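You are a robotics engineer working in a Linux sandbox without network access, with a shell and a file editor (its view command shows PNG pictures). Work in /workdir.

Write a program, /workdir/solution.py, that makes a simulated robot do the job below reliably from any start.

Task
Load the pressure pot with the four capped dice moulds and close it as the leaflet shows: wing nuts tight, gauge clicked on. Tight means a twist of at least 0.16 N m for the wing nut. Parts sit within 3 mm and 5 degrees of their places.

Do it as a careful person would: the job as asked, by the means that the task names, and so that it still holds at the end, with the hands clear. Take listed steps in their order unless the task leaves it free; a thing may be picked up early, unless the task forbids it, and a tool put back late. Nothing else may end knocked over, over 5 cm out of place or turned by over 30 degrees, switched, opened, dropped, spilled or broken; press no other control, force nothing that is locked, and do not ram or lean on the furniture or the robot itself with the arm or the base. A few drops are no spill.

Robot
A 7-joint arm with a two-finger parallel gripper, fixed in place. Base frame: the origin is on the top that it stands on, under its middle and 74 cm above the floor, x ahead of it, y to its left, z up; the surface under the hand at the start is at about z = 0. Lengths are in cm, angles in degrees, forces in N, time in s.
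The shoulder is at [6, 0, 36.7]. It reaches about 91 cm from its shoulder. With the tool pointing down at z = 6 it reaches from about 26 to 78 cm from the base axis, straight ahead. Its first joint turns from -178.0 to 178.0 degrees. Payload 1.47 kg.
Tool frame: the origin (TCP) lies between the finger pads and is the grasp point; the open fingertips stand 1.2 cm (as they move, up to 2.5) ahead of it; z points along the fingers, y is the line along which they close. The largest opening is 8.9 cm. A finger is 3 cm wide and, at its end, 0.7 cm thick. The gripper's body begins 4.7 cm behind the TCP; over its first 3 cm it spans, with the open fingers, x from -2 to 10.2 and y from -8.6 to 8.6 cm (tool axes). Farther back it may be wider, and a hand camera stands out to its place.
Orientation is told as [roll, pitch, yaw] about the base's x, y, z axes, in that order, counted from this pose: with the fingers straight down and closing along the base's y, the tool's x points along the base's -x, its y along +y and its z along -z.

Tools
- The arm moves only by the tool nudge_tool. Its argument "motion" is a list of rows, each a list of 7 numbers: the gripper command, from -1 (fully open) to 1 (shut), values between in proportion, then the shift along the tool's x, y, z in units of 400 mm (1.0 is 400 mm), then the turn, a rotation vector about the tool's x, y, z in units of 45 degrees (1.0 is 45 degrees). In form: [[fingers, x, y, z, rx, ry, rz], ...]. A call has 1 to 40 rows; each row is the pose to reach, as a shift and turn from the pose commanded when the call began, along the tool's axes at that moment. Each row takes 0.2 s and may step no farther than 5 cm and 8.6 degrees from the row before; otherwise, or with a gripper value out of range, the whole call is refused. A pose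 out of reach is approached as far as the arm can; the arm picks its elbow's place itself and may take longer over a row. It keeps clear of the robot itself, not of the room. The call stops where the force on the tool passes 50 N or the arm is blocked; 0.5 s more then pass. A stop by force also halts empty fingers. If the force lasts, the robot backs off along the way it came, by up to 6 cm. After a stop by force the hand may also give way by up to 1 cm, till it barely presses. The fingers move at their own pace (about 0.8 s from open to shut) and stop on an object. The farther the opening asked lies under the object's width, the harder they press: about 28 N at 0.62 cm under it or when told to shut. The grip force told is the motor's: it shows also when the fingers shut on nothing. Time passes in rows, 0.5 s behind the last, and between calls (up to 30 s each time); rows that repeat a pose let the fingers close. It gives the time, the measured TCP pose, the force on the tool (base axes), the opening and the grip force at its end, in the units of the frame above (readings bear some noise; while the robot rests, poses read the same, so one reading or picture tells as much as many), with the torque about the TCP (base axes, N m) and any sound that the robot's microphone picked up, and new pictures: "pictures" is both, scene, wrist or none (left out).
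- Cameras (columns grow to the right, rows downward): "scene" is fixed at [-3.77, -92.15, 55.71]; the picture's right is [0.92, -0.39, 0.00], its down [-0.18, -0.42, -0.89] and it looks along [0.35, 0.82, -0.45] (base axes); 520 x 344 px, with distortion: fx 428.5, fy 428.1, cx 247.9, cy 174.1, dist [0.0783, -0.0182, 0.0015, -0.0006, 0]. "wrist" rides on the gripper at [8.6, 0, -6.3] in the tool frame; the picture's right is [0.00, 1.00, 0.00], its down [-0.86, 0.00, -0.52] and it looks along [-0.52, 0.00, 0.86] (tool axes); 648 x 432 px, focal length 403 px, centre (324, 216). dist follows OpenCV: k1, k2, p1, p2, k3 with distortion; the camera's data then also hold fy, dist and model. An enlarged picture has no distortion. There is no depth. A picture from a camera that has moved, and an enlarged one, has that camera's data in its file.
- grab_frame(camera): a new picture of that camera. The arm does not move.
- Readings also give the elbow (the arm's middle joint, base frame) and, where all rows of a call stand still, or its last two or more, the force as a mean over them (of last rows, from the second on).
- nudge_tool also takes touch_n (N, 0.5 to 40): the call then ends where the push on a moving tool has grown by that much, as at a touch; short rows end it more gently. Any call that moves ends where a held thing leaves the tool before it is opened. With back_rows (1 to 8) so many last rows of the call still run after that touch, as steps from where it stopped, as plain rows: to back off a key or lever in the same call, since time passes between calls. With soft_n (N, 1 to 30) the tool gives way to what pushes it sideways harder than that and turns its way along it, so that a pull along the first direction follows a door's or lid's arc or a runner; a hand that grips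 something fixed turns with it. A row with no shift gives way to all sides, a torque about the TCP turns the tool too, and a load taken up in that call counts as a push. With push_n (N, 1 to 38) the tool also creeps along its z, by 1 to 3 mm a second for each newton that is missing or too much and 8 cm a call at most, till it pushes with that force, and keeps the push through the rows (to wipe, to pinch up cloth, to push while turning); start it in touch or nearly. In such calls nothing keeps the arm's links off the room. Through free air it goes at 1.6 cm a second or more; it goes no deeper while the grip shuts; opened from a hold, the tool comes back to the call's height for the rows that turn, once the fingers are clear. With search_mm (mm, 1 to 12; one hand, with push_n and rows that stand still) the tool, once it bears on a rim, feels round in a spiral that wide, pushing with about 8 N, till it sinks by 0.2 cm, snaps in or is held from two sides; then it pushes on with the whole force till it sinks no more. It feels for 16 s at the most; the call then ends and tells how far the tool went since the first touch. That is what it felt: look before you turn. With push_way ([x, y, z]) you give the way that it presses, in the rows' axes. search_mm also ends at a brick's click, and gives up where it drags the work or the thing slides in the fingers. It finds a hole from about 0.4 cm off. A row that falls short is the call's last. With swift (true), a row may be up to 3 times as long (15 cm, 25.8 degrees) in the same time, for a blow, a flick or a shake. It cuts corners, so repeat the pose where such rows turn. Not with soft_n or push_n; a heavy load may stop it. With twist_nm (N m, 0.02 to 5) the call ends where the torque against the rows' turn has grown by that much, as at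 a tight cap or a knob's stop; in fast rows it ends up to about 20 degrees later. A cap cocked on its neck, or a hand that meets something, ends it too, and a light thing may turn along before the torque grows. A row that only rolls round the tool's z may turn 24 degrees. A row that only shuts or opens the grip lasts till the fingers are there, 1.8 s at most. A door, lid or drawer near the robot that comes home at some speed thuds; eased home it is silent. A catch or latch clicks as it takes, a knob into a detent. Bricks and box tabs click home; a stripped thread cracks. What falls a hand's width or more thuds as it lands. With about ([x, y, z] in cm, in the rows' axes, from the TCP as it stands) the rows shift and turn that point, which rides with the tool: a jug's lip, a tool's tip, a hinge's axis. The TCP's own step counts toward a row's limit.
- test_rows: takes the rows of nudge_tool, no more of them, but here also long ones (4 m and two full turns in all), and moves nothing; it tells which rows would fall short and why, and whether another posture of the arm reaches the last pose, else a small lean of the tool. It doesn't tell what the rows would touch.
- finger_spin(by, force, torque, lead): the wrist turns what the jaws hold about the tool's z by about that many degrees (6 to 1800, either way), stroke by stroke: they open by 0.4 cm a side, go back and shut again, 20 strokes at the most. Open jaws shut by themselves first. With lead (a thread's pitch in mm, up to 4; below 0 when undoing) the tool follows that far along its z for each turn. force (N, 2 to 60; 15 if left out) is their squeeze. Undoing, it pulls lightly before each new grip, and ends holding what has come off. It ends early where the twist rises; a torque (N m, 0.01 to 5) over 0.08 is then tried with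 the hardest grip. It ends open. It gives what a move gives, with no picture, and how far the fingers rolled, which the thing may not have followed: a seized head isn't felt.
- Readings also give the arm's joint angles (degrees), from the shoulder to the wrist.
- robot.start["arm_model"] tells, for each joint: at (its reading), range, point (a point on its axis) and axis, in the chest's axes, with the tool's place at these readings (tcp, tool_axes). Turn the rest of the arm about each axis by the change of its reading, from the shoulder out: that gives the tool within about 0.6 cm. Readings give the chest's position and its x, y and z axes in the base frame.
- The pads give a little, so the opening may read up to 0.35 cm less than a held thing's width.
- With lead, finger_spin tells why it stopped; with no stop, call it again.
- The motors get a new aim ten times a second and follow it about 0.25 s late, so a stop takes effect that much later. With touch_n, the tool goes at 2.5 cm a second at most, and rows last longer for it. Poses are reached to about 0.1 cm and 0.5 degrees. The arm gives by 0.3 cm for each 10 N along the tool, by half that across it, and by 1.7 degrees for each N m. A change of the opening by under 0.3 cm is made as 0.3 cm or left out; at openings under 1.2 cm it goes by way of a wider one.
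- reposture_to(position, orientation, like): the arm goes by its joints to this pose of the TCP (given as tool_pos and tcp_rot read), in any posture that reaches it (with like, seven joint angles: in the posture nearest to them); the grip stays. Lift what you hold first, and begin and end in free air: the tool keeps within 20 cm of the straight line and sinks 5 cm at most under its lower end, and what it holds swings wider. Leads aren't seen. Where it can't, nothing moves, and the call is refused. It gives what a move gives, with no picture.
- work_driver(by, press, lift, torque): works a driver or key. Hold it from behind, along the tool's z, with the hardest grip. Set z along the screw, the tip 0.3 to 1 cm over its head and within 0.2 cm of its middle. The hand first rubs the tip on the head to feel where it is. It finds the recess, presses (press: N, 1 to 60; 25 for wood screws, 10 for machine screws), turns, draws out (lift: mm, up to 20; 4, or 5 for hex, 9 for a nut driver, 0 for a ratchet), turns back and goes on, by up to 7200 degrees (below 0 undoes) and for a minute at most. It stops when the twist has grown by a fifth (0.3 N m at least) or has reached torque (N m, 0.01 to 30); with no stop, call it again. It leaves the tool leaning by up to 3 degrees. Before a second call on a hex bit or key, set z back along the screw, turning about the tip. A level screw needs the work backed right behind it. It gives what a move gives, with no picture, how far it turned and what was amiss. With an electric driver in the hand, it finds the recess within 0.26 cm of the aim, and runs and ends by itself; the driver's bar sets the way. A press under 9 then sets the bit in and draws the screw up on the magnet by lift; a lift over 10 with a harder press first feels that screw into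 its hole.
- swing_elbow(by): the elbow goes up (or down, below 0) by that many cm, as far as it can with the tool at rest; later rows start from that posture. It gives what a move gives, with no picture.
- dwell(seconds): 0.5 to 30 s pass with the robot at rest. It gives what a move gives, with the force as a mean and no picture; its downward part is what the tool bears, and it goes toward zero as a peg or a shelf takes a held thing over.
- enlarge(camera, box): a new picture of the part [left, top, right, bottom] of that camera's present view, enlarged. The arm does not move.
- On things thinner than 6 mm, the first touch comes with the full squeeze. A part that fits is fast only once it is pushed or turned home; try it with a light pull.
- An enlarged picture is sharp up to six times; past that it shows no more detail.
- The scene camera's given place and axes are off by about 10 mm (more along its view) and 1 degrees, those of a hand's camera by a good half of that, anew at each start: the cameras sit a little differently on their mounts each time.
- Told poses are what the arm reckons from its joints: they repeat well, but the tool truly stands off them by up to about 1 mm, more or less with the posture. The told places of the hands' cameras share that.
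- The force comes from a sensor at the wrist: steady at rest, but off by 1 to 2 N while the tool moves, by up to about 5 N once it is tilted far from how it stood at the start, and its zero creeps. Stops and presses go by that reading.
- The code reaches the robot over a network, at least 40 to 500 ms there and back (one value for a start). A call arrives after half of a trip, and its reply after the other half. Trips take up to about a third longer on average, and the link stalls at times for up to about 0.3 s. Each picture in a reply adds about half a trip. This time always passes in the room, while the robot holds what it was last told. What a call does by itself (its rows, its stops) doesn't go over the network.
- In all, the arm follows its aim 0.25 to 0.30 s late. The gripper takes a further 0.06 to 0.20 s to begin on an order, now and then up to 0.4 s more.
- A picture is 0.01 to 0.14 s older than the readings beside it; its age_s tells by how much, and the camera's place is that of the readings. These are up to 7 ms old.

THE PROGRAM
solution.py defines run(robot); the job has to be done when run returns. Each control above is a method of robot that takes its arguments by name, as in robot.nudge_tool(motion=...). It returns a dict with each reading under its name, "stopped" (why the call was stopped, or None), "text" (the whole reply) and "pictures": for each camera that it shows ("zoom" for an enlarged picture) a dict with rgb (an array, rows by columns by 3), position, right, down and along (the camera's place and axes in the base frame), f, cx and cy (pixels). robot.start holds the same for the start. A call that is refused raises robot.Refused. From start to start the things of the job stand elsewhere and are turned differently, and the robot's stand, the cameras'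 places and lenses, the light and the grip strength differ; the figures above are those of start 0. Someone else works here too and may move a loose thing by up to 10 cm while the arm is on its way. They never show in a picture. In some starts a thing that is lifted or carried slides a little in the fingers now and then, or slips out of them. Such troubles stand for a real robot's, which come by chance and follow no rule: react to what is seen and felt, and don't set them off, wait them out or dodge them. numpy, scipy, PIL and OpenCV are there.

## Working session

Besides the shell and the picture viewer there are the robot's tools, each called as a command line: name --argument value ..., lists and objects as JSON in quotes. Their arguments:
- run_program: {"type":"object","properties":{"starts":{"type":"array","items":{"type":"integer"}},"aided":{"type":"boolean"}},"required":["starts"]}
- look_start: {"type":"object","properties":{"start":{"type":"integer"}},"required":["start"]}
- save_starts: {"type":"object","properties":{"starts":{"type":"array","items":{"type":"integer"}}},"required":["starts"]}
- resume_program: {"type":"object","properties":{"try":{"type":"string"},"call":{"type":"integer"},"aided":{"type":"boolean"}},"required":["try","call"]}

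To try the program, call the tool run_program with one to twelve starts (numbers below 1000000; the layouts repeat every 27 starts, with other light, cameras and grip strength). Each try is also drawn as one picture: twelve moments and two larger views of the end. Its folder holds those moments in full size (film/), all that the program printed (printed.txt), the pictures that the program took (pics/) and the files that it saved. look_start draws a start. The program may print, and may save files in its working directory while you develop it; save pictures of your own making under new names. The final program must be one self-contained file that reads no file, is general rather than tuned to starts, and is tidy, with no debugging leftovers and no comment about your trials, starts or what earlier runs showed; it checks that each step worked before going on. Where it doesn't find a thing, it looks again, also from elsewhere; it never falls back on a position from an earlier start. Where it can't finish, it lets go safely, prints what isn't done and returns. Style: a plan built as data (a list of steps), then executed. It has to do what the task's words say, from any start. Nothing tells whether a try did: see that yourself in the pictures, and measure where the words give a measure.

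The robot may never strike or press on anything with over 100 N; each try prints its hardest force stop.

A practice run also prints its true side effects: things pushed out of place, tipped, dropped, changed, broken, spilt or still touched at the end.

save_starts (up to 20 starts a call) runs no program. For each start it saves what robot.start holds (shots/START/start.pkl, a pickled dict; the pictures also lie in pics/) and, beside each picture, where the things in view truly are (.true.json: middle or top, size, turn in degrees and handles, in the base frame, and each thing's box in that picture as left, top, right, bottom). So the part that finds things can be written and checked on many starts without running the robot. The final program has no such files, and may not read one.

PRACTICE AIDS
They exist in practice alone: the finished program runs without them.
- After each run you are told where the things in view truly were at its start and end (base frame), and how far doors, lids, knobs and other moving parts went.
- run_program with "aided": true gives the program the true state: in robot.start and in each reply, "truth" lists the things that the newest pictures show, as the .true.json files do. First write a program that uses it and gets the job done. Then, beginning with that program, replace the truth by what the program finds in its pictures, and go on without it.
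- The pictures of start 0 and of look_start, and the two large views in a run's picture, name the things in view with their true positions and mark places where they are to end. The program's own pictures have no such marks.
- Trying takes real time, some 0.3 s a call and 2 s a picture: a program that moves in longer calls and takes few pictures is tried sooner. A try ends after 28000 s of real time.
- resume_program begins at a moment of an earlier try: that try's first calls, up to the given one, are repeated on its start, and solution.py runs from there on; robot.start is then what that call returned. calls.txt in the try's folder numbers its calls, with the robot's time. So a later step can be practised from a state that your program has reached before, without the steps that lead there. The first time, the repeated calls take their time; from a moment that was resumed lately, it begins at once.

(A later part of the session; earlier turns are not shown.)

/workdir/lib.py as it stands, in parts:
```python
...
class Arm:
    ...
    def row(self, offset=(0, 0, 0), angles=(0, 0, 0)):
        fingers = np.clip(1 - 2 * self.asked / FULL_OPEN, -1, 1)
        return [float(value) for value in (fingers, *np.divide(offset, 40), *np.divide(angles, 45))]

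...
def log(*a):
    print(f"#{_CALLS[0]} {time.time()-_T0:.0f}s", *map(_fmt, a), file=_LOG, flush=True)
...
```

run_program --starts '[1,2,3,4,5,6,7,8,9,10,11,12]' --aided true

```text
start 1: the program ran to its end; ended at 2391 s after 1125 calls; force stops 0; side effects: none; picture: runs/024_start1/film.png
truly, at the start (base frame, cm): mould carrier middle [22.5, 1.0, 4.2], turned -90.0 degrees; dice mould middle [18.5, 19.5, 2.5], turned 90.0 degrees; mould cap middle [35.0, 26.3, 0.9], turned 134.0 degrees; dice mould middle [18.5, 12.1, 2.5], turned 90.0 degrees; mould cap middle [33.8, 9.9, 1.9], turned 18.0 degrees; dice mould middle [30.0, 18.1, 2.5], turned 74.0 degrees; mould cap middle [43.6, 16.2, 1.9], turned -152.0 degrees; dice mould middle [26.0, 12.1, 2.5], turned 90.0 degrees; mould cap middle [42.6, -6.9, 1.9], turned 17.0 degrees; pot cover middle [37.5, -57.5, 3.5], turned -35.0 degrees; wing nut middle [11.4, -41.1, 1.1], turned -107.0 degrees; wing nut middle [9.7, -35.3, 1.1], turned -47.0 degrees; wing nut middle [25.1, -33.8, 2.1], turned 16.0 degrees; wing nut middle [15.4, -61.5, 2.1], turned -124.0 degrees; pressure gauge middle [41.7, -17.4, 2.9], turned 86.0 degrees; pressure pot middle [26.5, -20.0, 6.0], turned -90.0 degrees
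truly, at the end (base frame, cm): pot cover middle [26.5, -19.9, 11.2], turned -90.0 degrees; wing nut middle [20.2, -26.4, 10.5], turned -130.0 degrees; wing nut middle [20.2, -13.6, 10.5], turned 32.0 degrees; wing nut middle [32.9, -13.6, 10.5], turned 74.0 degrees; wing nut middle [32.9, -26.4, 10.5], turned -99.0 degrees; pressure gauge middle [26.5, -19.9, 14.3], turned -91.0 degrees; pressure pot middle [26.5, -20.0, 6.0], turned -90.0 degrees; blue carrying board middle [30.0, -20.0, 0.5], turned -90.0 degrees; pot leaflet middle [58.5, -20.0, 13.3], turned -90.0 degrees
mould 2: it does not sit in its place
wing nut 4: there is no way to grasp it
The pot is loaded and closed.

start 2: the program ran to its end; ended at 2593 s after 1595 calls; force stops 0; side effects: none; picture: runs/024_start2/film.png
truly, at the start (base frame, cm): mould carrier middle [22.5, 11.0, 4.2], turned -90.0 degrees; dice mould middle [18.5, 29.5, 2.5], turned 90.0 degrees; mould cap middle [34.0, 32.6, 1.9], turned -169.0 degrees; dice mould middle [18.5, 22.1, 2.5], turned 90.0 degrees; mould cap middle [34.7, 21.4, 1.9], turned 30.0 degrees; dice mould middle [38.5, 39.2, 1.5], turned 150.0 degrees; mould cap middle [45.4, 33.4, 1.9], turned 6.0 degrees; dice mould middle [26.0, 22.1, 2.5], turned 90.0 degrees; mould cap middle [44.8, -19.0, 1.9], turned 81.0 degrees; pot cover middle [39.6, -48.0, 3.5], turned -42.0 degrees; wing nut middle [11.3, -43.9, 1.1], turned -82.0 degrees; wing nut middle [9.3, -30.2, 1.1], turned 137.0 degrees; wing nut middle [15.0, -30.3, 2.1], turned -75.0 degrees; wing nut middle [19.3, -56.6, 0.7], turned -4.0 degrees; pressure gauge middle [43.7, -8.5, 2.9], turned 34.0 degrees; pressure pot middle [26.5, -10.0, 6.0], turned -90.0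 degrees
truly, at the end (base frame, cm): mould carrier middle [26.5, -10.0, 5.1], turned -180.0 degrees; mould cap middle [34.0, 32.6, 1.9], turned -169.0 degrees; mould cap middle [37.4, 10.9, 1.9], turned -123.0 degrees; mould cap middle [29.8, -6.9, 5.6], turned 54.0 degrees; pot cover middle [39.6, -48.0, 3.5], turned -42.0 degrees; wing nut middle [11.3, -43.9, 1.1], turned -82.0 degrees; wing nut middle [9.3, -30.2, 1.1], turned 137.0 degrees; wing nut middle [15.0, -30.3, 2.1], turned -75.0 degrees; wing nut middle [19.3, -56.6, 0.7], turned -4.0 degrees; pressure gauge middle [43.7, -8.5, 2.9], turned 34.0 degrees; pressure pot middle [26.5, -10.0, 6.0], turned -90.0 degrees; blue carrying board middle [30.0, -10.0, 0.5], turned -90.0 degrees; pot leaflet middle [59.1, -6.2, 13.3], turned -91.0 degrees
mould 1: it does not sit in its place
mould 3: it is no longer where it was
cap 2: it does not go in
cap 3: it does not go in
cap 3: it does not go in
cap 3: it does not go in
cap 3: it does not go in
cap 3: it does not go in
cap 3: it does not go in
cap 3: it does not sit in its place
cap 3: it does not go in
Not done: cap 3, cap 4, cover, wing nut 1, wing nut 2, wing nut 3, wing nut 4, gauge.

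start 3: the program did not end by itself; ended at 61 s after 40 calls; force stops 0; side effects: none; picture: runs/024_start3/film.png
truly, at the start (base frame, cm): mould carrier middle [22.5, 11.0, 4.2], turned -90.0 degrees; dice mould middle [18.5, 29.5, 2.5], turned 90.0 degrees; mould cap middle [35.1, 30.5, 1.9], turned -114.0 degrees; dice mould middle [18.5, 22.1, 2.5], turned 90.0 degrees; mould cap middle [37.5, 22.1, 1.9], turned 90.0 degrees; dice mould middle [26.0, 29.5, 2.5], turned 90.0 degrees; mould cap middle [44.1, 27.2, 1.9], turned 67.0 degrees; dice mould middle [29.2, 23.1, 2.5], turned -128.0 degrees; mould cap middle [36.7, 6.1, 1.9], turned -18.0 degrees; pot cover middle [38.4, -50.2, 3.5], turned -38.0 degrees; wing nut middle [19.0, -36.5, 2.1], turned -76.0 degrees; wing nut middle [8.9, -28.8, 1.1], turned 161.0 degrees; wing nut middle [18.2, -50.5, 2.1], turned -30.0 degrees; pressure gauge middle [38.3, -28.8, 2.9], turned -115.0 degrees; teal t-shirt middle [30.7, 56.8, 4.6], its own corners (two of the hem, then the upper outer ends) [[31.2, 59.6, 4.6], [21.4, 55.8, 0.1], [29.0, 59.4, 0.1], [38.0, 44.9, 0.1]], the middle of its top edge [29.5, 53.9, 0.7], 12% lying open
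truly, at the end (base frame, cm): mould carrier middle [22.5, 11.0, 4.2], turned -90.0 degrees; dice mould middle [18.5, 29.5, 2.5], turned 90.0 degrees; mould cap middle [35.1, 30.5, 1.9], turned -114.0 degrees; dice mould middle [18.5, 22.1, 2.5], turned 90.0 degrees; mould cap middle [37.5, 22.1, 1.9], turned 90.0 degrees; dice mould middle [26.0, 29.5, 2.5], turned 90.0 degrees; mould cap middle [44.1, 27.2, 1.9], turned 67.0 degrees; dice mould middle [29.2, 23.1, 2.5], turned -128.0 degrees; mould cap middle [36.7, 6.1, 1.9], turned -18.0 degrees; pot cover middle [38.4, -50.2, 3.5], turned -38.0 degrees; wing nut middle [19.0, -36.5, 2.1], turned -76.0 degrees; wing nut middle [8.9, -28.8, 1.1], turned 161.0 degrees; wing nut middle [15.7, -25.2, 2.1], turned -124.0 degrees; wing nut middle [18.2, -50.5, 2.1], turned -30.0 degrees; pressure gauge middle [38.3, -28.8, 2.9], turned -115.0 degrees; pressure pot middle [26.5, -10.0, 6.0], turned -90.0 degrees

start 4: the program did not end by itself; ended at 89 s after 63 calls; force stops 0; side effects: none; picture: runs/024_start4/film.png
truly, at the start (base frame, cm): mould carrier middle [22.5, 11.0, 4.2], turned -90.0 degrees; dice mould middle [18.5, 29.5, 2.5], turned 90.0 degrees; mould cap middle [34.4, 26.8, 1.9], turned 126.0 degrees; dice mould middle [18.5, 22.1, 2.5], turned 90.0 degrees; mould cap middle [33.1, 36.5, 0.9], turned 91.0 degrees; dice mould middle [26.0, 29.5, 2.5], turned 90.0 degrees; mould cap middle [40.6, 34.8, 1.5], turned 41.0 degrees; dice mould middle [26.0, 22.1, 2.5], turned 90.0 degrees; mould cap middle [41.6, -16.2, 1.9], turned -30.0 degrees; pot cover middle [39.4, -49.4, 3.5], turned 16.0 degrees; wing nut middle [9.4, -46.5, 1.1], turned -110.0 degrees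; wing nut middle [15.0, -41.2, 2.1], turned -57.0 degrees; wing nut middle [22.4, -50.2, 2.1], turned -84.0 degrees; pressure gauge middle [42.2, -0.9, 2.9], turned -112.0 degrees; pot leaflet middle [59.1, -11.2, 13.3], turned -88.0 degrees; pressure pot middle [26.5, -10.0, 6.0], turned -90.0 degrees
truly, at the end (base frame, cm): mould carrier middle [22.5, 11.0, 4.2], turned -90.0 degrees; dice mould middle [18.5, 29.5, 2.5], turned 90.0 degrees; mould cap middle [34.4, 26.8, 1.9], turned 126.0 degrees; dice mould middle [18.5, 22.1, 2.5], turned 90.0 degrees; mould cap middle [33.1, 36.5, 0.9], turned 91.0 degrees; dice mould middle [26.0, 29.5, 2.5], turned 90.0 degrees; mould cap middle [40.6, 34.8, 1.5], turned 41.0 degrees; dice mould middle [26.0, 22.1, 2.5], turned 90.0 degrees; pot cover middle [39.4, -49.4, 3.5], turned 16.0 degrees; wing nut middle [9.4, -46.5, 1.1], turned -110.0 degrees; wing nut middle [15.0, -41.2, 2.1], turned -57.0 degrees; wing nut middle [22.4, -50.2, 2.1], turned -84.0 degrees; pressure gauge middle [42.2, -0.9, 2.9], turned -112.0 degrees; teal t-shirt middle [30.7, 56.8, 4.6], its own corners (two of the hem, then the upper outer ends) [[31.2, 59.6, 4.6], [21.4, 55.8, 0.1], [29.0, 59.4, 0.1], [38.0, 44.9, 0.1]], the middle of its top edge [29.5, 53.9, 0.7], 12% lying open

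start 5: the program did not end by itself; ended at 90 s after 57 calls; force stops 0; side effects: none; picture: runs/024_start5/film.png
truly, at the start (base frame, cm): mould carrier middle [22.5, 31.0, 4.2], turned -90.0 degrees; dice mould middle [18.5, 49.5, 2.5], turned 90.0 degrees; mould cap middle [33.3, 51.4, 1.9], turned -86.0 degrees; dice mould middle [18.5, 42.1, 2.5], turned 90.0 degrees; mould cap middle [38.2, 37.6, 1.9], turned 148.0 degrees; dice mould middle [26.0, 49.5, 2.5], turned 90.0 degrees; mould cap middle [45.8, 35.4, 1.9], turned -79.0 degrees; dice mould middle [26.0, 42.1, 2.5], turned 90.0 degrees; mould cap middle [33.7, 28.9, 1.9], turned 164.0 degrees; pot cover middle [35.0, -22.5, 3.5], turned -90.0 degrees; wing nut middle [8.9, -16.2, 1.1], turned 20.0 degrees; wing nut middle [22.1, -5.2, 2.1], turned -18.0 degrees; wing nut middle [10.1, -27.2, 1.1], turned -144.0 degrees; wing nut middle [17.1, -33.5, 2.1], turned 60.0 degrees; pressure gauge middle [42.6, 4.5, 2.9], turned -160.0 degrees; pressure pot middle [26.5, 10.0, 6.0], turned -90.0 degrees
truly, at the end (base frame, cm): mould carrier middle [22.5, 31.0, 4.2], turned -90.0 degrees; dice mould middle [18.5, 49.5, 2.5], turned 90.0 degrees; mould cap middle [33.3, 51.4, 1.9], turned -86.0 degrees; dice mould middle [18.5, 42.1, 2.5], turned 90.0 degrees; mould cap middle [38.2, 37.6, 1.9], turned 148.0 degrees; dice mould middle [26.0, 49.5, 2.5], turned 90.0 degrees; mould cap middle [45.8, 35.4, 1.9], turned -79.0 degrees; dice mould middle [26.0, 42.1, 2.5], turned 90.0 degrees; mould cap middle [33.7, 28.9, 1.9], turned 164.0 degrees; pot cover middle [35.0, -22.5, 3.5], turned -90.0 degrees; wing nut middle [8.9, -16.2, 1.1], turned 20.0 degrees; wing nut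 middle [22.1, -5.2, 2.1], turned -18.0 degrees; wing nut middle [10.1, -27.2, 1.1], turned -144.0 degrees; wing nut middle [17.1, -33.5, 2.1], turned 60.0 degrees; pressure gauge middle [42.6, 4.5, 2.9], turned -160.0 degrees; teal t-shirt middle [30.7, 76.8, 4.6], its own corners (two of the hem, then the upper outer ends) [[31.2, 79.6, 4.6], [21.4, 75.8, 0.1], [29.0, 79.4, 0.1], [38.0, 64.9, 0.1]], the middle of its top edge [29.5, 73.9, 0.7], 12% lying open

start 6: the program did not end by itself; ended at 83 s after 60 calls; force stops 0; side effects: none; picture: runs/024_start6/film.png
truly, at the start (base frame, cm): mould carrier middle [22.5, 11.0, 4.2], turned -90.0 degrees; dice mould middle [18.5, 29.5, 2.5], turned 90.0 degrees; mould cap middle [34.0, 31.7, 1.9], turned -113.0 degrees; dice mould middle [18.5, 22.1, 2.5], turned 90.0 degrees; mould cap middle [34.5, 23.7, 1.9], turned -16.0 degrees; dice mould middle [26.0, 29.5, 2.5], turned 90.0 degrees; mould cap middle [48.5, 20.3, 1.3], turned -3.0 degrees; dice mould middle [26.6, 23.1, 2.5], turned 59.0 degrees; mould cap middle [42.2, -4.3, 1.9], turned 125.0 degrees; pot cover middle [38.9, -49.6, 3.5], turned -150.0 degrees; wing nut middle [15.4, -31.5, 2.1], turned 65.0 degrees; wing nut middle [8.2, -37.2, 1.1], turned -104.0 degrees; wing nut middle [8.6, -23.9, 1.1], turned -102.0 degrees; wing nut middle [11.7, -52.1, 1.2], turned -143.0 degrees; pressure gauge middle [27.2, -27.1, 2.9], turned -171.0 degrees; pressure pot middle [26.5, -10.0, 6.0], turned -90.0 degrees
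truly, at the end (base frame, cm): mould carrier middle [22.5, 11.0, 4.2], turned -90.0 degrees; dice mould middle [18.5, 29.5, 2.5], turned 90.0 degrees; mould cap middle [34.0, 31.7, 1.9], turned -113.0 degrees; dice mould middle [18.5, 22.1, 2.5], turned 90.0 degrees; mould cap middle [34.5, 23.7, 1.9], turned -16.0 degrees; dice mould middle [26.0, 29.5, 2.5], turned 90.0 degrees; mould cap middle [48.5, 20.3, 1.3], turned -3.0 degrees; dice mould middle [26.6, 23.1, 2.5], turned 59.0 degrees; mould cap middle [42.2, -4.3, 1.9], turned 125.0 degrees; pot cover middle [38.9, -49.6, 3.5], turned -150.0 degrees; wing nut middle [15.4, -31.5, 2.1], turned 65.0 degrees; wing nut middle [8.2, -37.2, 1.1], turned -104.0 degrees; wing nut middle [8.6, -23.9, 1.1], turned -102.0 degrees; wing nut middle [11.7, -52.1, 1.2], turned -143.0 degrees; pressure gauge middle [27.2, -27.1, 2.9], turned -171.0 degrees; teal t-shirt middle [30.7, 56.8, 4.6], its own corners (two of the hem, then the upper outer ends) [[31.2, 59.6, 4.6], [21.4, 55.8, 0.1], [29.0, 59.4, 0.1], [38.0, 44.9, 0.1]], the middle of its top edge [29.5, 53.9, 0.7], 12% lying open

start 7: the program ran to its end; ended at 768 s after 345 calls; force stops 0; side effects: none; picture: runs/024_start7/film.png
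truly, at the start (base frame, cm): mould carrier middle [22.5, 21.0, 4.2], turned -90.0 degrees; dice mould middle [18.5, 39.5, 2.5], turned 90.0 degrees; mould cap middle [35.7, 33.8, 1.9], turned -170.0 degrees; dice mould middle [18.5, 32.1, 2.5], turned 90.0 degrees; mould cap middle [32.1, 39.5, 1.9], turned 87.0 degrees; dice mould middle [35.5, 48.5, 1.5], turned -35.0 degrees; mould cap middle [46.8, 39.2, 1.9], turned -112.0 degrees; dice mould middle [26.9, 33.4, 2.5], turned 176.0 degrees; mould cap middle [41.9, 11.0, 1.9], turned 138.0 degrees; pot cover middle [36.4, -40.9, 3.5], turned 96.0 degrees; wing nut middle [23.7, -18.9, 2.1], turned 57.0 degrees; wing nut middle [11.2, -30.9, 1.1], turned 167.0 degrees; wing nut middle [10.9, -18.7, 1.1], turned -156.0 degrees; wing nut middle [37.9, -25.2, 2.1], turned 163.0 degrees; pressure gauge middle [35.1, -16.4, 2.9], turned 52.0 degrees; pot leaflet middle [58.5, -1.7, 13.3], turned -90.0 degrees
truly, at the end (base frame, cm): mould carrier middle [26.6, -0.1, 5.1], turned -178.0 degrees; dice mould middle [18.5, 39.5, 2.5], turned 90.0 degrees; mould cap middle [35.7, 33.8, 1.9], turned -170.0 degrees; dice mould middle [29.5, -2.6, 7.0], turned -3.0 degrees; mould cap middle [32.1, 39.5, 1.9], turned 87.0 degrees; dice mould middle [35.5, 48.5, 1.5], turned -35.0 degrees; dice mould middle [29.9, -3.1, 4.0], turned 97.0 degrees; mould cap middle [41.9, 11.0, 1.9], turned 138.0 degrees; pot cover middle [36.4, -40.9, 3.5], turned 96.0 degrees; wing nut middle [23.7, -18.9, 2.1], turned 57.0 degrees; wing nut middle [11.2, -30.9, 1.1], turned 167.0 degrees; wing nut middle [10.9, -18.7, 1.1], turned -156.0 degrees; wing nut middle [37.9, -25.2, 2.1], turned 163.0 degrees; pressure gauge middle [35.1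, -16.4, 2.9], turned 52.0 degrees; pressure pot middle [26.5, 0.0, 6.0], turned -90.0 degrees; blue carrying board middle [30.0, 0.0, 0.5], turned -90.0 degrees
carrier: the jaws did not close on it
mould 1: it has slipped out of the fingers
mould 1: it does not go in
mould 1: there is no way to its place
mould 1: there is no way to its place
mould 1: there is no way to its place
mould 1: there is no way to its place
mould 1: there is no way to its place
mould 1: there is no way to its place
Not done: mould 1, mould 2, mould 3, mould 4, cap 1, cap 2, cap 3, cap 4, cover, wing nut 1, wing nut 2, wing nut 3, wing nut 4, gauge.

start 8: the program ran to its end; ended at 574 s after 225 calls; force stops 0; side effects: none; picture: runs/024_start8/film.png
truly, at the start (base frame, cm): mould carrier middle [37.8, 6.0, 4.2], turned -135.0 degrees; mould cap middle [63.8, 14.7, 1.1], turned -77.0 degrees; dice mould middle [42.9, 16.7, 2.5], turned 45.0 degrees; mould cap middle [56.3, 3.2, 1.9], turned 45.0 degrees; dice mould middle [53.4, 16.6, 2.5], turned 45.0 degrees; mould cap middle [64.6, -0.8, 1.9], turned 23.0 degrees; dice mould middle [48.2, 11.4, 2.5], turned 45.0 degrees; mould cap middle [44.1, -6.4, 1.9], turned 170.0 degrees; pot cover middle [11.9, -34.1, 3.5], turned 135.0 degrees; wing nut middle [-6.7, -22.2, 1.1], turned -44.0 degrees; wing nut middle [-13.6, -27.7, 1.1], turned -127.0 degrees; wing nut middle [0.2, -22.1, 2.1], turned 5.0 degrees; wing nut middle [-7.6, -36.2, 2.1], turned -144.0 degrees; pressure gauge middle [37.2, -22.8, 2.9], turned 112.0 degrees; pressure pot middle [25.8, -11.7, 6.0], turned -135.0 degrees; pot leaflet middle [47.5, -36.1, 13.3], turned -134.0 degrees
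truly, at the end (base frame, cm): mould carrier middle [25.8, -11.5, 5.1], turned 43.0 degrees; mould cap middle [63.8, 14.7, 1.1], turned -77.0 degrees; dice mould middle [25.8, -15.7, 4.3], turned -132.0 degrees; mould cap middle [56.3, 3.2, 1.9], turned 45.0 degrees; dice mould middle [53.4, 16.6, 2.5], turned 45.0 degrees; dice mould middle [48.2, 11.4, 2.5], turned 45.0 degrees; pot cover middle [11.9, -34.1, 3.5], turned 135.0 degrees; wing nut middle [-6.7, -22.2, 1.1], turned -44.0 degrees; wing nut middle [-13.6, -27.7, 1.1], turned -127.0 degrees; wing nut middle [0.2, -22.1, 2.1], turned 5.0 degrees; wing nut middle [-7.6, -36.2, 2.1], turned -144.0 degrees; pressure gauge middle [37.2, -22.8, 2.9], turned 112.0 degrees; pressure pot middle [25.8, -11.7, 6.0], turned -135.0 degrees; blue carrying board middle [28.3, -14.1, 0.5], turned -135.0 degrees; pot leaflet middle [47.5, -36.1, 13.3], turned -134.0 degrees
mould 1: it does not go in
mould 1: there is no way to its place
mould 1: there is no way to its place
mould 1: there is no way to its place
mould 1: there is no way to its place
mould 1: there is no way to its place
mould 1: there is no way to its place
mould 1: there is no way to its place
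Not done: mould 1, mould 2, mould 3, mould 4, cap 1, cap 2, cap 3, cap 4, cover, wing nut 1, wing nut 2, wing nut 3, wing nut 4, gauge.

start 9: the program did not end by itself; ended at 53 s after 45 calls; force stops 0; side effects: none; picture: runs/024_start9/film.png
truly, at the start (base frame, cm): mould carrier middle [22.5, 11.0, 4.2], turned -90.0 degrees; dice mould middle [18.5, 29.5, 2.5], turned 90.0 degrees; mould cap middle [37.5, 29.5, 1.9], turned 90.0 degrees; dice mould middle [18.5, 22.1, 2.5], turned 90.0 degrees; mould cap middle [33.2, 22.9, 1.9], turned -99.0 degrees; dice mould middle [31.7, 30.7, 2.5], turned 99.0 degrees; mould cap middle [40.5, 17.4, 1.9], turned 129.0 degrees; dice mould middle [26.0, 22.1, 2.5], turned 90.0 degrees; mould cap middle [43.5, 9.2, 1.9], turned 172.0 degrees; pot cover middle [35.0, -42.5, 3.5], turned -90.0 degrees; wing nut middle [8.6, -48.6, 1.1], turned -146.0 degrees; wing nut middle [14.7, -34.8, 2.1], turned -19.0 degrees; wing nut middle [23.7, -24.6, 2.1], turned 164.0 degrees; wing nut middle [17.8, -52.5, 2.1], turned 94.0 degrees; pressure gauge middle [43.8, 1.9, 2.9], turned -31.0 degrees; pot leaflet middle [59.4, -9.1, 13.3], turned -91.0 degrees
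truly, at the end (base frame, cm): mould carrier middle [22.5, 11.0, 4.2], turned -90.0 degrees; dice mould middle [18.5, 29.5, 2.5], turned 90.0 degrees; mould cap middle [37.5, 29.5, 1.9], turned 90.0 degrees; dice mould middle [18.5, 22.1, 2.5], turned 90.0 degrees; mould cap middle [33.2, 22.9, 1.9], turned -99.0 degrees; dice mould middle [31.7, 30.7, 2.5], turned 99.0 degrees; mould cap middle [40.5, 17.4, 1.9], turned 129.0 degrees; dice mould middle [26.0, 22.1, 2.5], turned 90.0 degrees; mould cap middle [43.5, 9.2, 1.9], turned 172.0 degrees; pot cover middle [35.0, -42.5, 3.5], turned -90.0 degrees; wing nut middle [8.6, -48.6, 1.1], turned -146.0 degrees; wing nut middle [14.7, -34.8, 2.1], turned -19.0 degrees; wing nut middle [23.7, -24.6, 2.1], turned 164.0 degrees; wing nut middle [17.8, -52.5, 2.1], turned 94.0 degrees; pressure gauge middle [43.8, 1.9, 2.9], turned -31.0 degrees; pressure pot middle [26.5, -10.0, 6.0], turned -90.0 degrees

start 10: the program did not end by itself; ended at 70 s after 59 calls; force stops 0; side effects: none; picture: runs/024_start10/film.png
truly, at the start (base frame, cm): mould carrier middle [22.5, 31.0, 4.2], turned -90.0 degrees; dice mould middle [18.5, 49.5, 2.5], turned 90.0 degrees; mould cap middle [33.1, 55.5, 1.1], turned -95.0 degrees; dice mould middle [18.5, 42.1, 2.5], turned 90.0 degrees; mould cap middle [35.2, 36.0, 1.9], turned 49.0 degrees; dice mould middle [32.2, 43.4, 2.5], turned 90.0 degrees; mould cap middle [39.7, 50.0, 1.9], turned -79.0 degrees; dice mould middle [26.0, 42.1, 2.5], turned 90.0 degrees; mould cap middle [34.3, 27.2, 1.9], turned -126.0 degrees; pot cover middle [42.0, -28.8, 3.5], turned 94.0 degrees; wing nut middle [21.5, -19.7, 2.1], turned 92.0 degrees; pressure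 gauge middle [41.8, 10.3, 2.9], turned -55.0 degrees; pot leaflet middle [59.5, 8.3, 13.3], turned -90.0 degrees; pressure pot middle [26.5, 10.0, 6.0], turned -90.0 degrees; blue carrying board middle [30.0, 10.0, 0.5], turned -90.0 degrees
truly, at the end (base frame, cm): mould carrier middle [22.5, 31.0, 4.2], turned -90.0 degrees; dice mould middle [18.5, 49.5, 2.5], turned 90.0 degrees; mould cap middle [33.1, 55.5, 1.1], turned -95.0 degrees; dice mould middle [18.5, 42.1, 2.5], turned 90.0 degrees; mould cap middle [35.2, 36.0, 1.9], turned 49.0 degrees; dice mould middle [32.2, 43.4, 2.5], turned 90.0 degrees; mould cap middle [39.7, 50.0, 1.9], turned -79.0 degrees; dice mould middle [26.0, 42.1, 2.5], turned 90.0 degrees; mould cap middle [34.3, 27.2, 1.9], turned -126.0 degrees; pot cover middle [42.0, -28.8, 3.5], turned 94.0 degrees; wing nut middle [15.2, -13.7, 2.1], turned -135.0 degrees; wing nut middle [21.5, -19.7, 2.1], turned 92.0 degrees; wing nut middle [15.1, -25.6, 2.1], turned -27.0 degrees; wing nut middle [11.6, -32.7, 1.1], turned -81.0 degrees; pressure gauge middle [41.8, 10.3, 2.9], turned -55.0 degrees

start 11: the program ran to its end; ended at 1186 s after 548 calls; force stops 0; side effects: none; picture: runs/024_start11/film.png
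truly, at the start (base frame, cm): mould carrier middle [22.5, 11.0, 4.2], turned -90.0 degrees; mould cap middle [33.5, 38.4, 0.9], turned -170.0 degrees; dice mould middle [18.5, 22.1, 2.5], turned 90.0 degrees; mould cap middle [37.5, 22.1, 1.9], turned 90.0 degrees; dice mould middle [38.9, 31.6, 2.5], turned 82.0 degrees; mould cap middle [44.4, 24.7, 1.9], turned 47.0 degrees; dice mould middle [30.2, 22.3, 2.5], turned -77.0 degrees; mould cap middle [43.9, 4.8, 1.9], turned 178.0 degrees; pot cover middle [35.0, -42.5, 3.5], turned -90.0 degrees; wing nut middle [9.1, -29.9, 1.1], turned 99.0 degrees; wing nut middle [8.9, -46.8, 1.1], turned -85.0 degrees; wing nut middle [19.0, -24.1, 2.1], turned 14.0 degrees; wing nut middle [12.7, -54.5, 1.5], turned -104.0 degrees; pressure gauge middle [41.6, -12.9, 2.9], turned -101.0 degrees; pressure pot middle [26.5, -10.0, 6.0], turned -90.0 degrees; pot leaflet middle [58.8, -10.2, 13.3], turned -89.0 degrees
truly, at the end (base frame, cm): mould carrier middle [26.4, -9.8, 5.1], turned 178.0 degrees; dice mould middle [23.3, -12.8, 4.3], turned 180.0 degrees; mould cap middle [33.5, 38.4, 0.9], turned -170.0 degrees; dice mould middle [23.5, -6.5, 3.8], turned -2.0 degrees; dice mould middle [29.7, -6.9, 3.8], turned 89.0 degrees; dice mould middle [29.4, -13.1, 3.8], turned 178.0 degrees; mould cap middle [43.9, 4.8, 1.9], turned 178.0 degrees; pot cover middle [35.0, -42.5, 3.5], turned -90.0 degrees; wing nut middle [9.1, -29.9, 1.1], turned 99.0 degrees; wing nut middle [8.9, -46.8, 1.1], turned -85.0 degrees; wing nut middle [19.0, -24.1, 2.1], turned 14.0 degrees; wing nut middle [12.7, -54.5, 1.5], turned -104.0 degrees; pressure gauge middle [41.6, -12.9, 2.9], turned -101.0 degrees; pressure pot middle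 [26.5, -10.0, 6.0], turned -90.0 degrees; blue carrying board middle [30.0, -10.0, 0.5], turned -90.0 degrees; pot leaflet middle [58.8, -10.2, 13.3], turned -89.0 degrees
mould 1: it does not sit in its place
mould 1: it does not sit in its place
mould 1: it does not sit in its place
mould 3: there is no way to it
mould 4: it does not go in
mould 4: there is no way to its place
mould 4: there is no way to its place
mould 4: there is no way to its place
mould 4: there is no way to its place
mould 4: there is no way to its place
mould 4: there is no way to its place
mould 4: there is no way to its place
Not done: mould 4, cap 1, cap 2, cap 3, cap 4, cover, wing nut 1, wing nut 2, wing nut 3, wing nut 4, gauge.

start 12: the program ran to its end; ended at 1954 s after 950 calls; force stops 0; side effects: none; picture: runs/024_start12/film.png
truly, at the start (base frame, cm): mould carrier middle [22.5, 11.0, 4.2], turned -90.0 degrees; dice mould middle [18.5, 29.5, 2.5], turned 90.0 degrees; mould cap middle [38.3, 35.2, 1.4], turned -138.0 degrees; dice mould middle [18.5, 22.1, 2.5], turned 90.0 degrees; mould cap middle [36.9, 20.1, 1.9], turned -42.0 degrees; dice mould middle [26.0, 29.5, 2.5], turned 90.0 degrees; mould cap middle [40.8, 13.9, 1.9], turned -178.0 degrees; dice mould middle [26.0, 22.1, 2.5], turned 90.0 degrees; mould cap middle [42.0, -3.9, 1.9], turned -166.0 degrees; pot cover middle [39.8, -47.3, 3.5], turned 104.0 degrees; wing nut middle [19.2, -42.0, 2.1], turned -19.0 degrees; wing nut middle [17.8, -47.0, 2.1], turned -162.0 degrees; wing nut middle [10.0, -47.4, 1.1], turned 129.0 degrees; wing nut middle [17.7, -52.3, 2.1], turned 75.0 degrees; pressure gauge middle [43.2, -11.0, 2.9], turned 24.0 degrees; pressure pot middle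 [26.5, -10.0, 6.0], turned -90.0 degrees
truly, at the end (base frame, cm): pot cover middle [26.5, -10.0, 11.3], turned -90.0 degrees; wing nut middle [20.2, -3.7, 10.5], turned -55.0 degrees; wing nut middle [20.2, -16.4, 10.5], turned -125.0 degrees; wing nut middle [32.9, -3.7, 10.5], turned 33.0 degrees; wing nut middle [32.9, -16.4, 10.5], turned 112.0 degrees; pressure gauge middle [26.5, -10.0, 14.3], turned -90.0 degrees; pressure pot middle [26.5, -10.1, 6.0], turned -90.0 degrees; blue carrying board middle [30.0, -10.0, 0.5], turned -90.0 degrees; pot leaflet middle [58.8, -9.8, 13.3], turned -89.0 degrees
mould 4: it does not sit in its place
The pot is loaded and closed.
```

```bash
cd /workdir; cat runs/024_start3/printed.txt | tail -3; tail -2 runs/024_start3/log.txt; dmesg 2>/dev/null | tail -5; cat /sys/fs/cgroup/memory.events 2>/dev/null; free -m; cat off.py; cat > sl.sh <<'EOF'
#!/bin/bash
# sl.sh RUN START [from-pattern] [n]: short log
f=$(ls -d /workdir/runs/$1_start$2)/log.txt
grep -vE "  fits|stroke|REFUSED|STATE|   from|creep|STOPPED nudge_tool stopped in row [0-9]+: the torque|travel True" $f | sed -E 's/^#([0-9]+) [0-9]+s /\1 /; s/stopped in row.*//; s/ tilt 0 yawerr/ y/; s/-0\.00/0/g; s/0\.00/0/g; s/\b0\././g' | awk -v p="${3:-.}" 'f||$0~p{f=1;print}' | head -${4:-60} | cut -c1-${5:-170}
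EOF
chmod +x sl.sh
```

```text
#2 1s ===== carrier
               total        used        free      shared  buff/cache   available
Mem:            3984         336        3686          13         171        3648
Swap:              0           0           0
import pickle,glob,sys,time
from lib import *
np.set_printoptions(precision=2,suppress=True,linewidth=220)
def mk(d,mount): return View(d['pic'],hand_at(d['pose'],d['opening']),mount)
def sheet(ims,cols,sc=1.0,name='m'):
    h,w=ims[0].shape[:2]; w,h=int(w*sc),int(h*sc); M=np.zeros((h*((len(ims)+cols-1)//cols),w*cols,3),np.uint8)
    for i,x in enumerate(ims): M[h*(i//cols):h*(i//cols+1),w*(i%cols):w*(i%cols+1)]=cv2.resize(x,(w,h),interpolation=cv2.INTER_AREA if sc<1 else cv2.INTER_CUBIC)
    cv2.imwrite(f'/workdir/pics/{name}.png',M[...,::-1])
def draw(v,things,blockers=(),col=(0,255,0),im=None):
    im=v.rgb.copy() if im is None else im
    for t in things:
        for p in v.edges(t,[*blockers,v.hand])[1]: cv2.circle(im,tuple(np.round(p*16).astype(int)),10,col,-1,cv2.LINE_AA,4)
    return im
def datas():
    out={}
    for f in sorted(glob.glob('/workdir/runs/*/data.pkl')): out[int(f.split('start')[1].split('/')[0])]=f
    return out
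def load(s): return pickle.load(open(datas()[s],'rb'))
def calib(s,d=None):
    d=d or load(s); mount=np.eye(4)
    V=[mk(x,mount) for x in d['cal']]; S=[mk(x,mount) for x in d['survey']]
    pot=[t for t in d['truth'] if t['name']=='pressure pot'][0]
    P=Thing(POT,shift(*pot['centre'][:2],1)@turn(Z,pot['yaw']))
    refine(P,V+S,leeway=STANDING,reaches=(2,.6,.3,.3,.25,.2,.2,.15,.1,.08,.06,.06),mount=True)
    return d,mount,P,V,S
def profile(items,rs,zs,n=72,signed=False,blur=0.8):
    """items: (view, pose, blockers(list of Things))"""
    a=np.linspace(0,2*np.pi,n,endpoint=False); R,Zz,A=np.meshgrid(rs,zs,a)
    pts=np.stack([R*np.cos(A),R*np.sin(A),Zz],-1); ways=np.stack([-np.sin(A),np.cos(A),0*A],-1)
    tot=0;cnt=0
    for v,pose,bl in items:
        p=apply(pose,pts); px=v.project(p); al=unit(v.project(p+.01*ways@pose[:3,:3].T)-px); nm=al[...,::-1]*(1,-1)
        ok=v.within(px)
        for b in bl: ok&=~b.hides(p.reshape(-1,3),v.eye).reshape(ok.shape)
        g=px.reshape(len(zs),-1,2).astype(np.float32)
        gx,gy=[cv2.remap(sl,g,None,cv2.INTER_CUBIC).reshape(*R.shape,3) for sl in v.slopes(blur)]
        ac=gx*nm[...,:1]+gy*nm[...,1:]
        st=np.linalg.norm(ac,axis=-1); st=np.log1p(st/3)
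        if signed: st=st*np.sign(ac.sum(-1))
        tot=tot+(st*ok).sum(-1); cnt=cnt+ok.sum(-1)
    return tot/np.maximum(cnt,1)
def peaks(M,rs,zs,k=12):
    from scipy.ndimage import maximum_filter
    A=np.abs(M); m=(A==maximum_filter(A,5)); i,j=np.nonzero(m); o=np.argsort(-A[i,j])[:k]
    return [(round(rs[j[q]],2),round(zs[i[q]],2),round(float(M[i[q],j[q]]),2)) for q in o]
def showprof(M,rs,zs,sc=6):
    A=(255*(M-M.min())/(M.max()-M.min())).astype(np.uint8)[::-1]
    im=cv2.applyColorMap(cv2.resize(A,None,fx=sc,fy=sc,interpolation=cv2.INTER_CUBIC),cv2.COLORMAP_VIRIDIS)[...,::-1].copy()
    for r in np.arange(np.ceil(rs[0]*2)/2,rs[-1],.5):
        x=int((r-rs[0])/(rs[1]-rs[0])*sc+sc/2); cv2.line(im,(x,0),(x,8),(255,255,255)); cv2.putText(im,f'{r:.1f}',(x-10,20),0,.35,(255,255,255))
    for z in np.arange(np.ceil(zs[0]*2)/2,zs[-1],.5):
        y=int((zs[-1]-z)/(zs[1]-zs[0])*sc+sc/2); cv2.line(im,(0,y),(8,y),(255,255,255)); cv2.putText(im,f'{z:.1f}',(10,y+3),0,.35,(255,255,255))
    return im
import json
def fromfile(f,mount):
    p=json.load(open(f[:-3]+'json')); p['rgb']=cv2.imread(f)[...,::-1]
    return View(p,hand_at(shift(0,0,500),8.8),mount)
def fl(L): return [tuple(float(y) for y in x) for x in L]
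SH={'mould carrier':CARRIER,'dice mould':MOULD,'mould cap':CAP,'pot cover':COVER,'wing nut':NUT,'pressure gauge':GAUGE,'pressure pot':POT}
def tpose(t,tilt=False):
    sh=SH[t['name']]; return Thing(sh,shift(*(np.array(t['centre'])-sh.middle))@turn(Z,t['yaw']))
```

```bash
cd /workdir && ./sl.sh 024 7 . 75
```

```text
2 ===== carrier
15   travel False 3 [-73, -31, -19, 126, -14, 65, 13] [0, -40, 47]
54 pot [26.52 .11 1.00] -89.86 .69 mount [.07 .25 .29] [-.22 .22 -.17]
62 survey [('cov', 37, -41, .56), ('car', 22, 21, .72), ('mou', 18, 32, .59), ('mou', 35, 49, .59), ('mou', 27, 34, .58), ('mou', 18, 40, .57), ('cap', 47, 39, .74), ('ca
68 inspect carrier 2 [22.54 21.06 4.20] tilt 0 score .58 | err [.04 .06 0] y .41
75 hover [-.08 .03 0] .55 | err [-.04 .09 0] y -.05
80 grip .94 .10 [-.10 .20 0] [.02 .01 -.02]
82 TROUBLE carrier the jaws did not close on it
90 inspect carrier 2 [22.75 20.82 7.60] tilt 1.48 score .11 | err [-8.75 -1.98 3.40] y .81
100   travel False 3 [-74, -30, -21, 130, -14, 70, 15] [-1, -37, 43]
135 pot [26.52 .12 1.00] -89.76 .75 mount [.07 .25 .29] [-.22 .22 -.17]
142 survey [('cov', 37, -41, .6), ('car', 31, 23, .69), ('mou', 27, 34, .61), ('mou', 19, 32, .58), ('mou', 19, 40, .58), ('mou', 35, 49, .57), ('cap', 47, 39, .74), ('ca
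148 inspect carrier 2 [31.61 22.90 4.20] tilt 0 score .57 | err [.11 .10 0] y .39
156 hover [-.11 -.01 0] .54 | err [0 .09 0] y .02
162 grip 1.80 19.50 [.60 .20 -.20] [-.04 0 -.01]
163 gripped [.03 0 -.06] [.03 -.61 .07] .53 | err [.01 .11 0] y .40
172 in hand [.02 -.02 -.03] [.06 .01 .02] .49 | err [.06 .04 -.04] y .30
173 anchor [-.01 -.07 0] .53 | err [.01 .05 -.05] y .63
177 down [0 0] [.07 -.04 -.04] [.30 .60 1.20] [-.07, .06, .03] 
186 check carrier [-.03 .12 -.03] [.05 .50 -.43] .60 | err [.13 .06 -.03] y .20
186 ===== mould 1
193 inspect mould 2 [27.00 33.54 2.74] tilt 1.39 score .48 | err [.10 .14 .24] y -.17
199 hover [-.04 -.12 0] .76 | err [.07 .02 .24] y -.08
202 grip 3.89 16.20 [-.20 .30 .30] [.04 -.01 .03]
203 gripped [-.16 -.02 .15] [.03 .65 0] .72 | err [.07 .05 .24] y .33
212 in hand [-.01 .03 0] [-.03 .06 .01] .70 | err [0 0 .15] tilt 1 yawerr .28
213 anchor [.05 -.06 0] .59 | err [.06 -.01 -.05] y 0
213 base .46 | err [.13 .03 0] y -.26
214 STOPPED nudge_tool 
217 down [0 0] [-.02 0 1.33] [-.50 .50 3.20] [.02, -.01, -.02] 
217 TROUBLE mould 1 it has slipped out of the fingers
218   travel False None [30, 14, -20, 154, 155, -8, 81] [29, -3, 8]
219   travel False None [30, 14, -20, 154, 155, -8, 81] [29, -3, 8]
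229 inspect mould 2 [18.46 32.15 2.50] tilt 0 score .60 | err [-.04 .05 0] y 2.57
235 hover [.20 .10 0] .68 | err [.17 .15 0] y 2.24
238 grip 3.89 16.70 [-.30 .60 .60] [.01 0 .01]
239 gripped [-.31 -.02 .18] [-.01 1.91 0] .59 | err [.09 .07 0] y -.40
248 in hand [-.02 .01 .04] [-.09 .16 .02] .58 | err [.09 0 -.03] y -.02
249 anchor [.04 -.01 0] .58 | err [.10 -.02 -.05] y 0
249 base .38 | err [.06 .12 0] y -1.19
253 down [0 0] [.06 .03 1.00] [-.40 .40 3.40] [.0, -.02, -.03] 
257 down [-.10 -.05] [-.09 -.05 1.04] [0 .30 -.30] [-.01, .0, -.03] 
261 down [-.05 .15] [-.06 .19 1.04] [-.10 .20 .20] [-.03, .0, -.02] 
265 down [.05 -.15] [-.01 -.13 1.04] [-.40 .30 .30] [.02, .02, -.02] 
269 down [.15 0] [.16 .03 1.04] [-.50 .20 .70] [-.01, .01, -.02] 
272 down [-.20 .05] [-.18 .08 1.04] [-.30 -.10 .40] [.02, -.02, -.03] 
276 down [.15 -.15] [.18 -.07 1.02] [-.60 1.00 .30] [.01, .02, -.01] 
280 down [-.20 -.15] [-.24 -.15 1.05] [.20 0 -.90] [.02, .02, -.01] 
284 down [.15 .20] [.14 .21 1.04] [-.10 0 .40] [-.02, .0, -.02] 
288 down [0 -.25] [-.01 -.35 1.03] [.50 .70 .50] [.01, -.02, -.02] 
292 down [.15 -.20] [.18 -.15 1.04] [-.70 -.60 .40] [.05, .0, -.01] 
296 down [-.15 .20] [-.13 .19 1.06] [.60 -.80 -.50] [-.02, .03, -.02] 
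300 down [-.30 .05] [-.29 .10 1.03] [-.30 -.10 .30] [.01, -.05, .0] 
304 down [-.05 -.20] [-.08 -.26 1.07] [-.30 -.10 .40] [-.01, -.02, -.01] 
308 down [.35 .10] [.32 .10 1.05] [-.50 -.60 -.80] [.01, .02, -.01] 
312 down [.10 .30] [.06 .26 1.02] [.20 .10 -.80] [-.01, .03, -.01] 
314 TROUBLE mould 1 it does not go in
314   travel False None [26, 8, -15, 155, 152, -13, 84] [29, -3, 10]
315   travel False None [26, 8, -15, 155, 152, -13, 84] [29, -3, 10]
316   travel False None [26, 8, -15, 155, 152, -13, 84] [29, -3, 10]
317   travel False None [26, 8, -15, 155, 152, -13, 84] [29, -3, 10]
318 TROUBLE mould 1 there is no way to its place
318   travel False None [26, 8, -15, 155, 152, -13, 84] [29, -3, 10]
319   travel False None [26, 8, -15, 155, 152, -13, 84] [29, -3, 10]
320   travel False None [26, 8, -15, 155, 152, -13, 84] [29, -3, 10]
321   travel False None [26, 8, -15, 155, 152, -13, 84] [29, -3, 10]
322 TROUBLE mould 1 there is no way to its place
322   travel False None [26, 8, -15, 155, 152, -13, 84] [29, -3, 10]
323   travel False None [26, 8, -15, 155, 152, -13, 84] [29, -3, 10]
324   travel False None [26, 8, -15, 155, 152, -13, 84] [29, -3, 10]
325   travel False None [26, 8, -15, 155, 152, -13, 84] [29, -3, 10]
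326 TROUBLE mould 1 there is no way to its place
326   travel False None [26, 8, -15, 155, 152, -13, 84] [29, -3, 10]
327   travel False None [26, 8, -15, 155, 152, -13, 84] [29, -3, 10]
328   travel False None [26, 8, -15, 155, 152, -13, 84] [29, -3, 10]
```

```bash
cd /workdir && ./sl.sh 024 11 "= mould 1" 400 150 | grep -vE "travel False" | awk '/ down /{n++; if(n>3) next} !/ down /{n=0} {print}' | head -85
```

```text
104 ===== mould 1
111 inspect mould 2 [30.12 22.35 2.50] tilt 0 score .60 | err [-.08 .05 0] y -.36
118 hover [.12 .02 0] .69 | err [.04 .07 0] y -.32
121 grip 3.88 16.80 [-.50 .30 1.10] [.01 -.01 .03]
122 gripped [-.10 -.04 0] [-.03 .25 .01] .75 | err [.02 .08 .01] y .34
132 in hand [0 -.02 .02] [.02 .11 0] .75 | err [.06 -.01 -.03] y .34
133 anchor [-.01 0 0] .68 | err [-.05 .02 -.05] y .21
133 base .50 | err [-.03 .01 0] y .22
137 down [0 0] [.04 -.06 .55] [.40 .10 -.40] [-.01, .04, -.03] 
141 down [-.05 .05] [0 .06 .58] [.50 -.20 -.10] [.0, .02, -.01] 
145 down [-.15 -.05] [-.09 -.11 .52] [1.30 -.80 .40] [-.04, -.04, -.01] 
169 check mould 1 [-.01 -.07 .37] [-7.05 3.28 -.31] .70 | err [.01 -.06 .15] tilt 8 yawerr -.29
169 TROUBLE mould 1 it does not sit in its place
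176 inspect mould 2 [29.82 -13.03 3.95] tilt 1.52 score .53 | err [.12 -.03 -.05] tilt 8 yawerr -.67
181 hover [-.14 .04 0] .54 | err [-.02 .01 -.05] tilt 8 yawerr -.61
184 grip 3.88 16.90 [.40 .10 .50] [.01 -.04 .05]
185 gripped [-.14 -.07 .06] [.01 -.92 0] .34 | err [.01 -.02 -.09] tilt 8 yawerr -.72
191 in hand [0 0 -.04] [-.01 -1.97 -.01] .43 | err [.12 .03 -.11] tilt 8 yawerr -.93
192 anchor [.04 .03 0] .68 | err [0 .05 -.05] y .23
192 base .52 | err [-.08 0 0] y .09
196 down [0 0] [.11 -.07 .27] [1.70 -1.60 0] [-.03, -.09, -.02] 
207 check mould 1 [-.02 -.19 .48] [-10.18 5.24 1.06] .66 | err [.02 -.03 .05] tilt 13 yawerr -1.32
207 TROUBLE mould 1 it does not sit in its place
214 inspect mould 2 [29.54 -13.01 4.28] tilt 20.62 score .50 | err [-.06 -.01 .08] tilt 13 yawerr -2.20
219 hover [-.09 0 0] .60 | err [-.15 -.01 .08] tilt 13 yawerr -2.05
224 grip 3.80 14.70 [-.30 -.30 .50] [-.02 .02 .04]
225 gripped [-.25 -.06 .24] [0 .14 -.01] .35 | err [-.09 -.05 .08] tilt 13 yawerr -1.32
241 in hand [.08 0 -.13] [.02 .59 0] .73 | err [.03 -.06 .19] tilt 1 yawerr -4.77
242 anchor [-.05 .04 0] .75 | err [-.06 .09 -.05] y -.19
242 base .56 | err [-.13 .06 0] y -.29
245 down [0 0] [.03 -.05 .20] [.50 -.80 .30] [-.05, -.06, -.04] 
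254 check mould 1 [-.01 .08 .13] [.35 1.28 4.94] .64 | err [-.06 .01 .13] y -.35
254 TROUBLE mould 1 it does not sit in its place
261 inspect mould 2 [29.51 -12.91 3.89] tilt .66 score .77 | err [-.09 -.01 .09] y .14
268 hover [.04 .05 0] .79 | err [-.05 .04 .09] y .04
271 grip 3.88 16.60 [0 .50 .50] [.01 0 .02]
272 gripped [-.31 -.03 .25] [-.01 -1.81 -.01] .64 | err [-.06 .03 .13] y -.16
278 in hand [.13 -.01 -.15] [-.10 1.68 -.04] .66 | err [-.01 .08 .10] tilt 1 yawerr -.13
279 anchor [.01 .03 0] .74 | err [-.05 .12 -.05] y -.62
279 base .63 | err [-.08 .08 0] y -.57
282 down [0 0] [.01 -.04 .14] [.30 -.40 0] [-.07, -.08, -.03] 
291 check mould 1 [-.03 -.10 .17] [-1.65 1.72 .55] .64 | err [-.06 .12 .16] y -.04
291 ===== mould 2
298 inspect mould 2 [38.87 31.57 2.58] tilt .75 score .84 | err [-.03 -.03 .08] y -.28
305 hover [0 .05 0] .81 | err [-.03 .02 .08] y -.29
311 grip 3.88 16.80 [.10 .40 .40] [-.06 -.02 .02]
312 gripped [-.17 -.03 .17] [-.03 -.01 0] .75 | err [-.04 .02 .13] y -.57
324 in hand [-.02 -.02 -.01] [0 1.01 0] .74 | err [.01 .04 .13] tilt 1 yawerr -.38
325 anchor [.06 -.10 0] .65 | err [.02 .02 -.05] y 0
325 base .49 | err [.02 -.07 0] y .05
328 down [0 0] [.03 .03 .17] [0 .30 0] [-.03, .0, -.01] 
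341 check mould 2 [.11 .23 .07] [2.88 -1.68 .21] .61 | err [.08 -.02 .07] y -.78
341 ===== mould 3
348 inspect mould 2 [18.42 22.10 2.50] tilt 0 score .80 | err [-.08 0 0] y .13
355 SHORT row 2 (row 2: the arm would meet the robot's body; short by .3 cm and .0 degrees; no clear posture reaches the last pose from here; it does 
359 SHORT row 2 (row 2: the arm would meet the robot's body; short by .3 cm and .0 degrees; no clear posture reaches the last pose from here; it does 
366 SHORT row 2 (row 2: the arm would meet the robot's body; short by .3 cm and .0 degrees; no clear posture reaches the last pose from here; it does 
369 SHORT row 2 (row 2: the arm would meet the robot's body; short by .3 cm and .0 degrees; no clear posture reaches the last pose from here; it does 
369 TROUBLE mould 3 there is no way to it
376 inspect mould 2 [18.46 22.16 2.50] tilt 0 score .77 | err [-.04 .06 0] y 3.94
381 hover [-.02 -.09 0] .77 | err [-.07 -.03 0] y 3.63
387 grip 3.88 16.70 [-.40 -.70 -.50] [.04 -.01 -.03]
388 gripped [-.15 -.07 .01] [.06 .20 -.01] .79 | err [.04 -.03 .01] y -.06
400 in hand [-.03 .02 -.01] [.06 -.16 -.01] .75 | err [.04 -.01 .04] y .10
401 anchor [.02 .02 0] .69 | err [.03 .04 -.05] y .08
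401 base .46 | err [.07 .01 0] y .13
405 down [0 0] [.04 .05 .01] [-.20 .10 1.30] [-.04, -.03, -.01] 
416 check mould 3 [-.06 .03 .13] [.02 -.42 -.34] .62 | err [-.02 -.02 .13] y -.22
416 ===== mould 4
425 inspect mould 2 [18.47 29.52 2.63] tilt 1.06 score .73 | err [-.03 .02 .13] y -.02
431 hover [.06 0 0] .81 | err [.03 .03 .13] y -.05
434 grip 3.88 17.30 [0 0 .30] [.01 .03 .03]
435 gripped [-.13 -.06 .10] [.05 .87 -.01] .77 | err [.02 -.03 .09] y .04
450 in hand [-.04 .01 .04] [.02 -.11 0] .81 | err [0 -.02 .14] tilt 1 yawerr .28
451 anchor [-.05 .04 0] .70 | err [-.02 .08 -.05] y .41
451 base .47 | err [.02 .05 0] y .42
455 down [0 0] [-.01 -.01 .69] [-.30 -.70 -.50] [-.04, -.09, -.01] 
458 down [.15 0] [.16 0 .80] [-.30 .20 -.10] [.0, -.08, -.01] 
462 down [-.10 .10] [-.10 .07 .68] [-.20 -.60 0] [-.01, -.08, -.02] 
513 TROUBLE mould 4 it does not go in
517 TROUBLE mould 4 there is no way to its place
521 TROUBLE mould 4 there is no way to its place
525 TROUBLE mould 4 there is no way to its place
529 TROUBLE mould 4 there is no way to its place
533 TROUBLE mould 4 there is no way to its place
```

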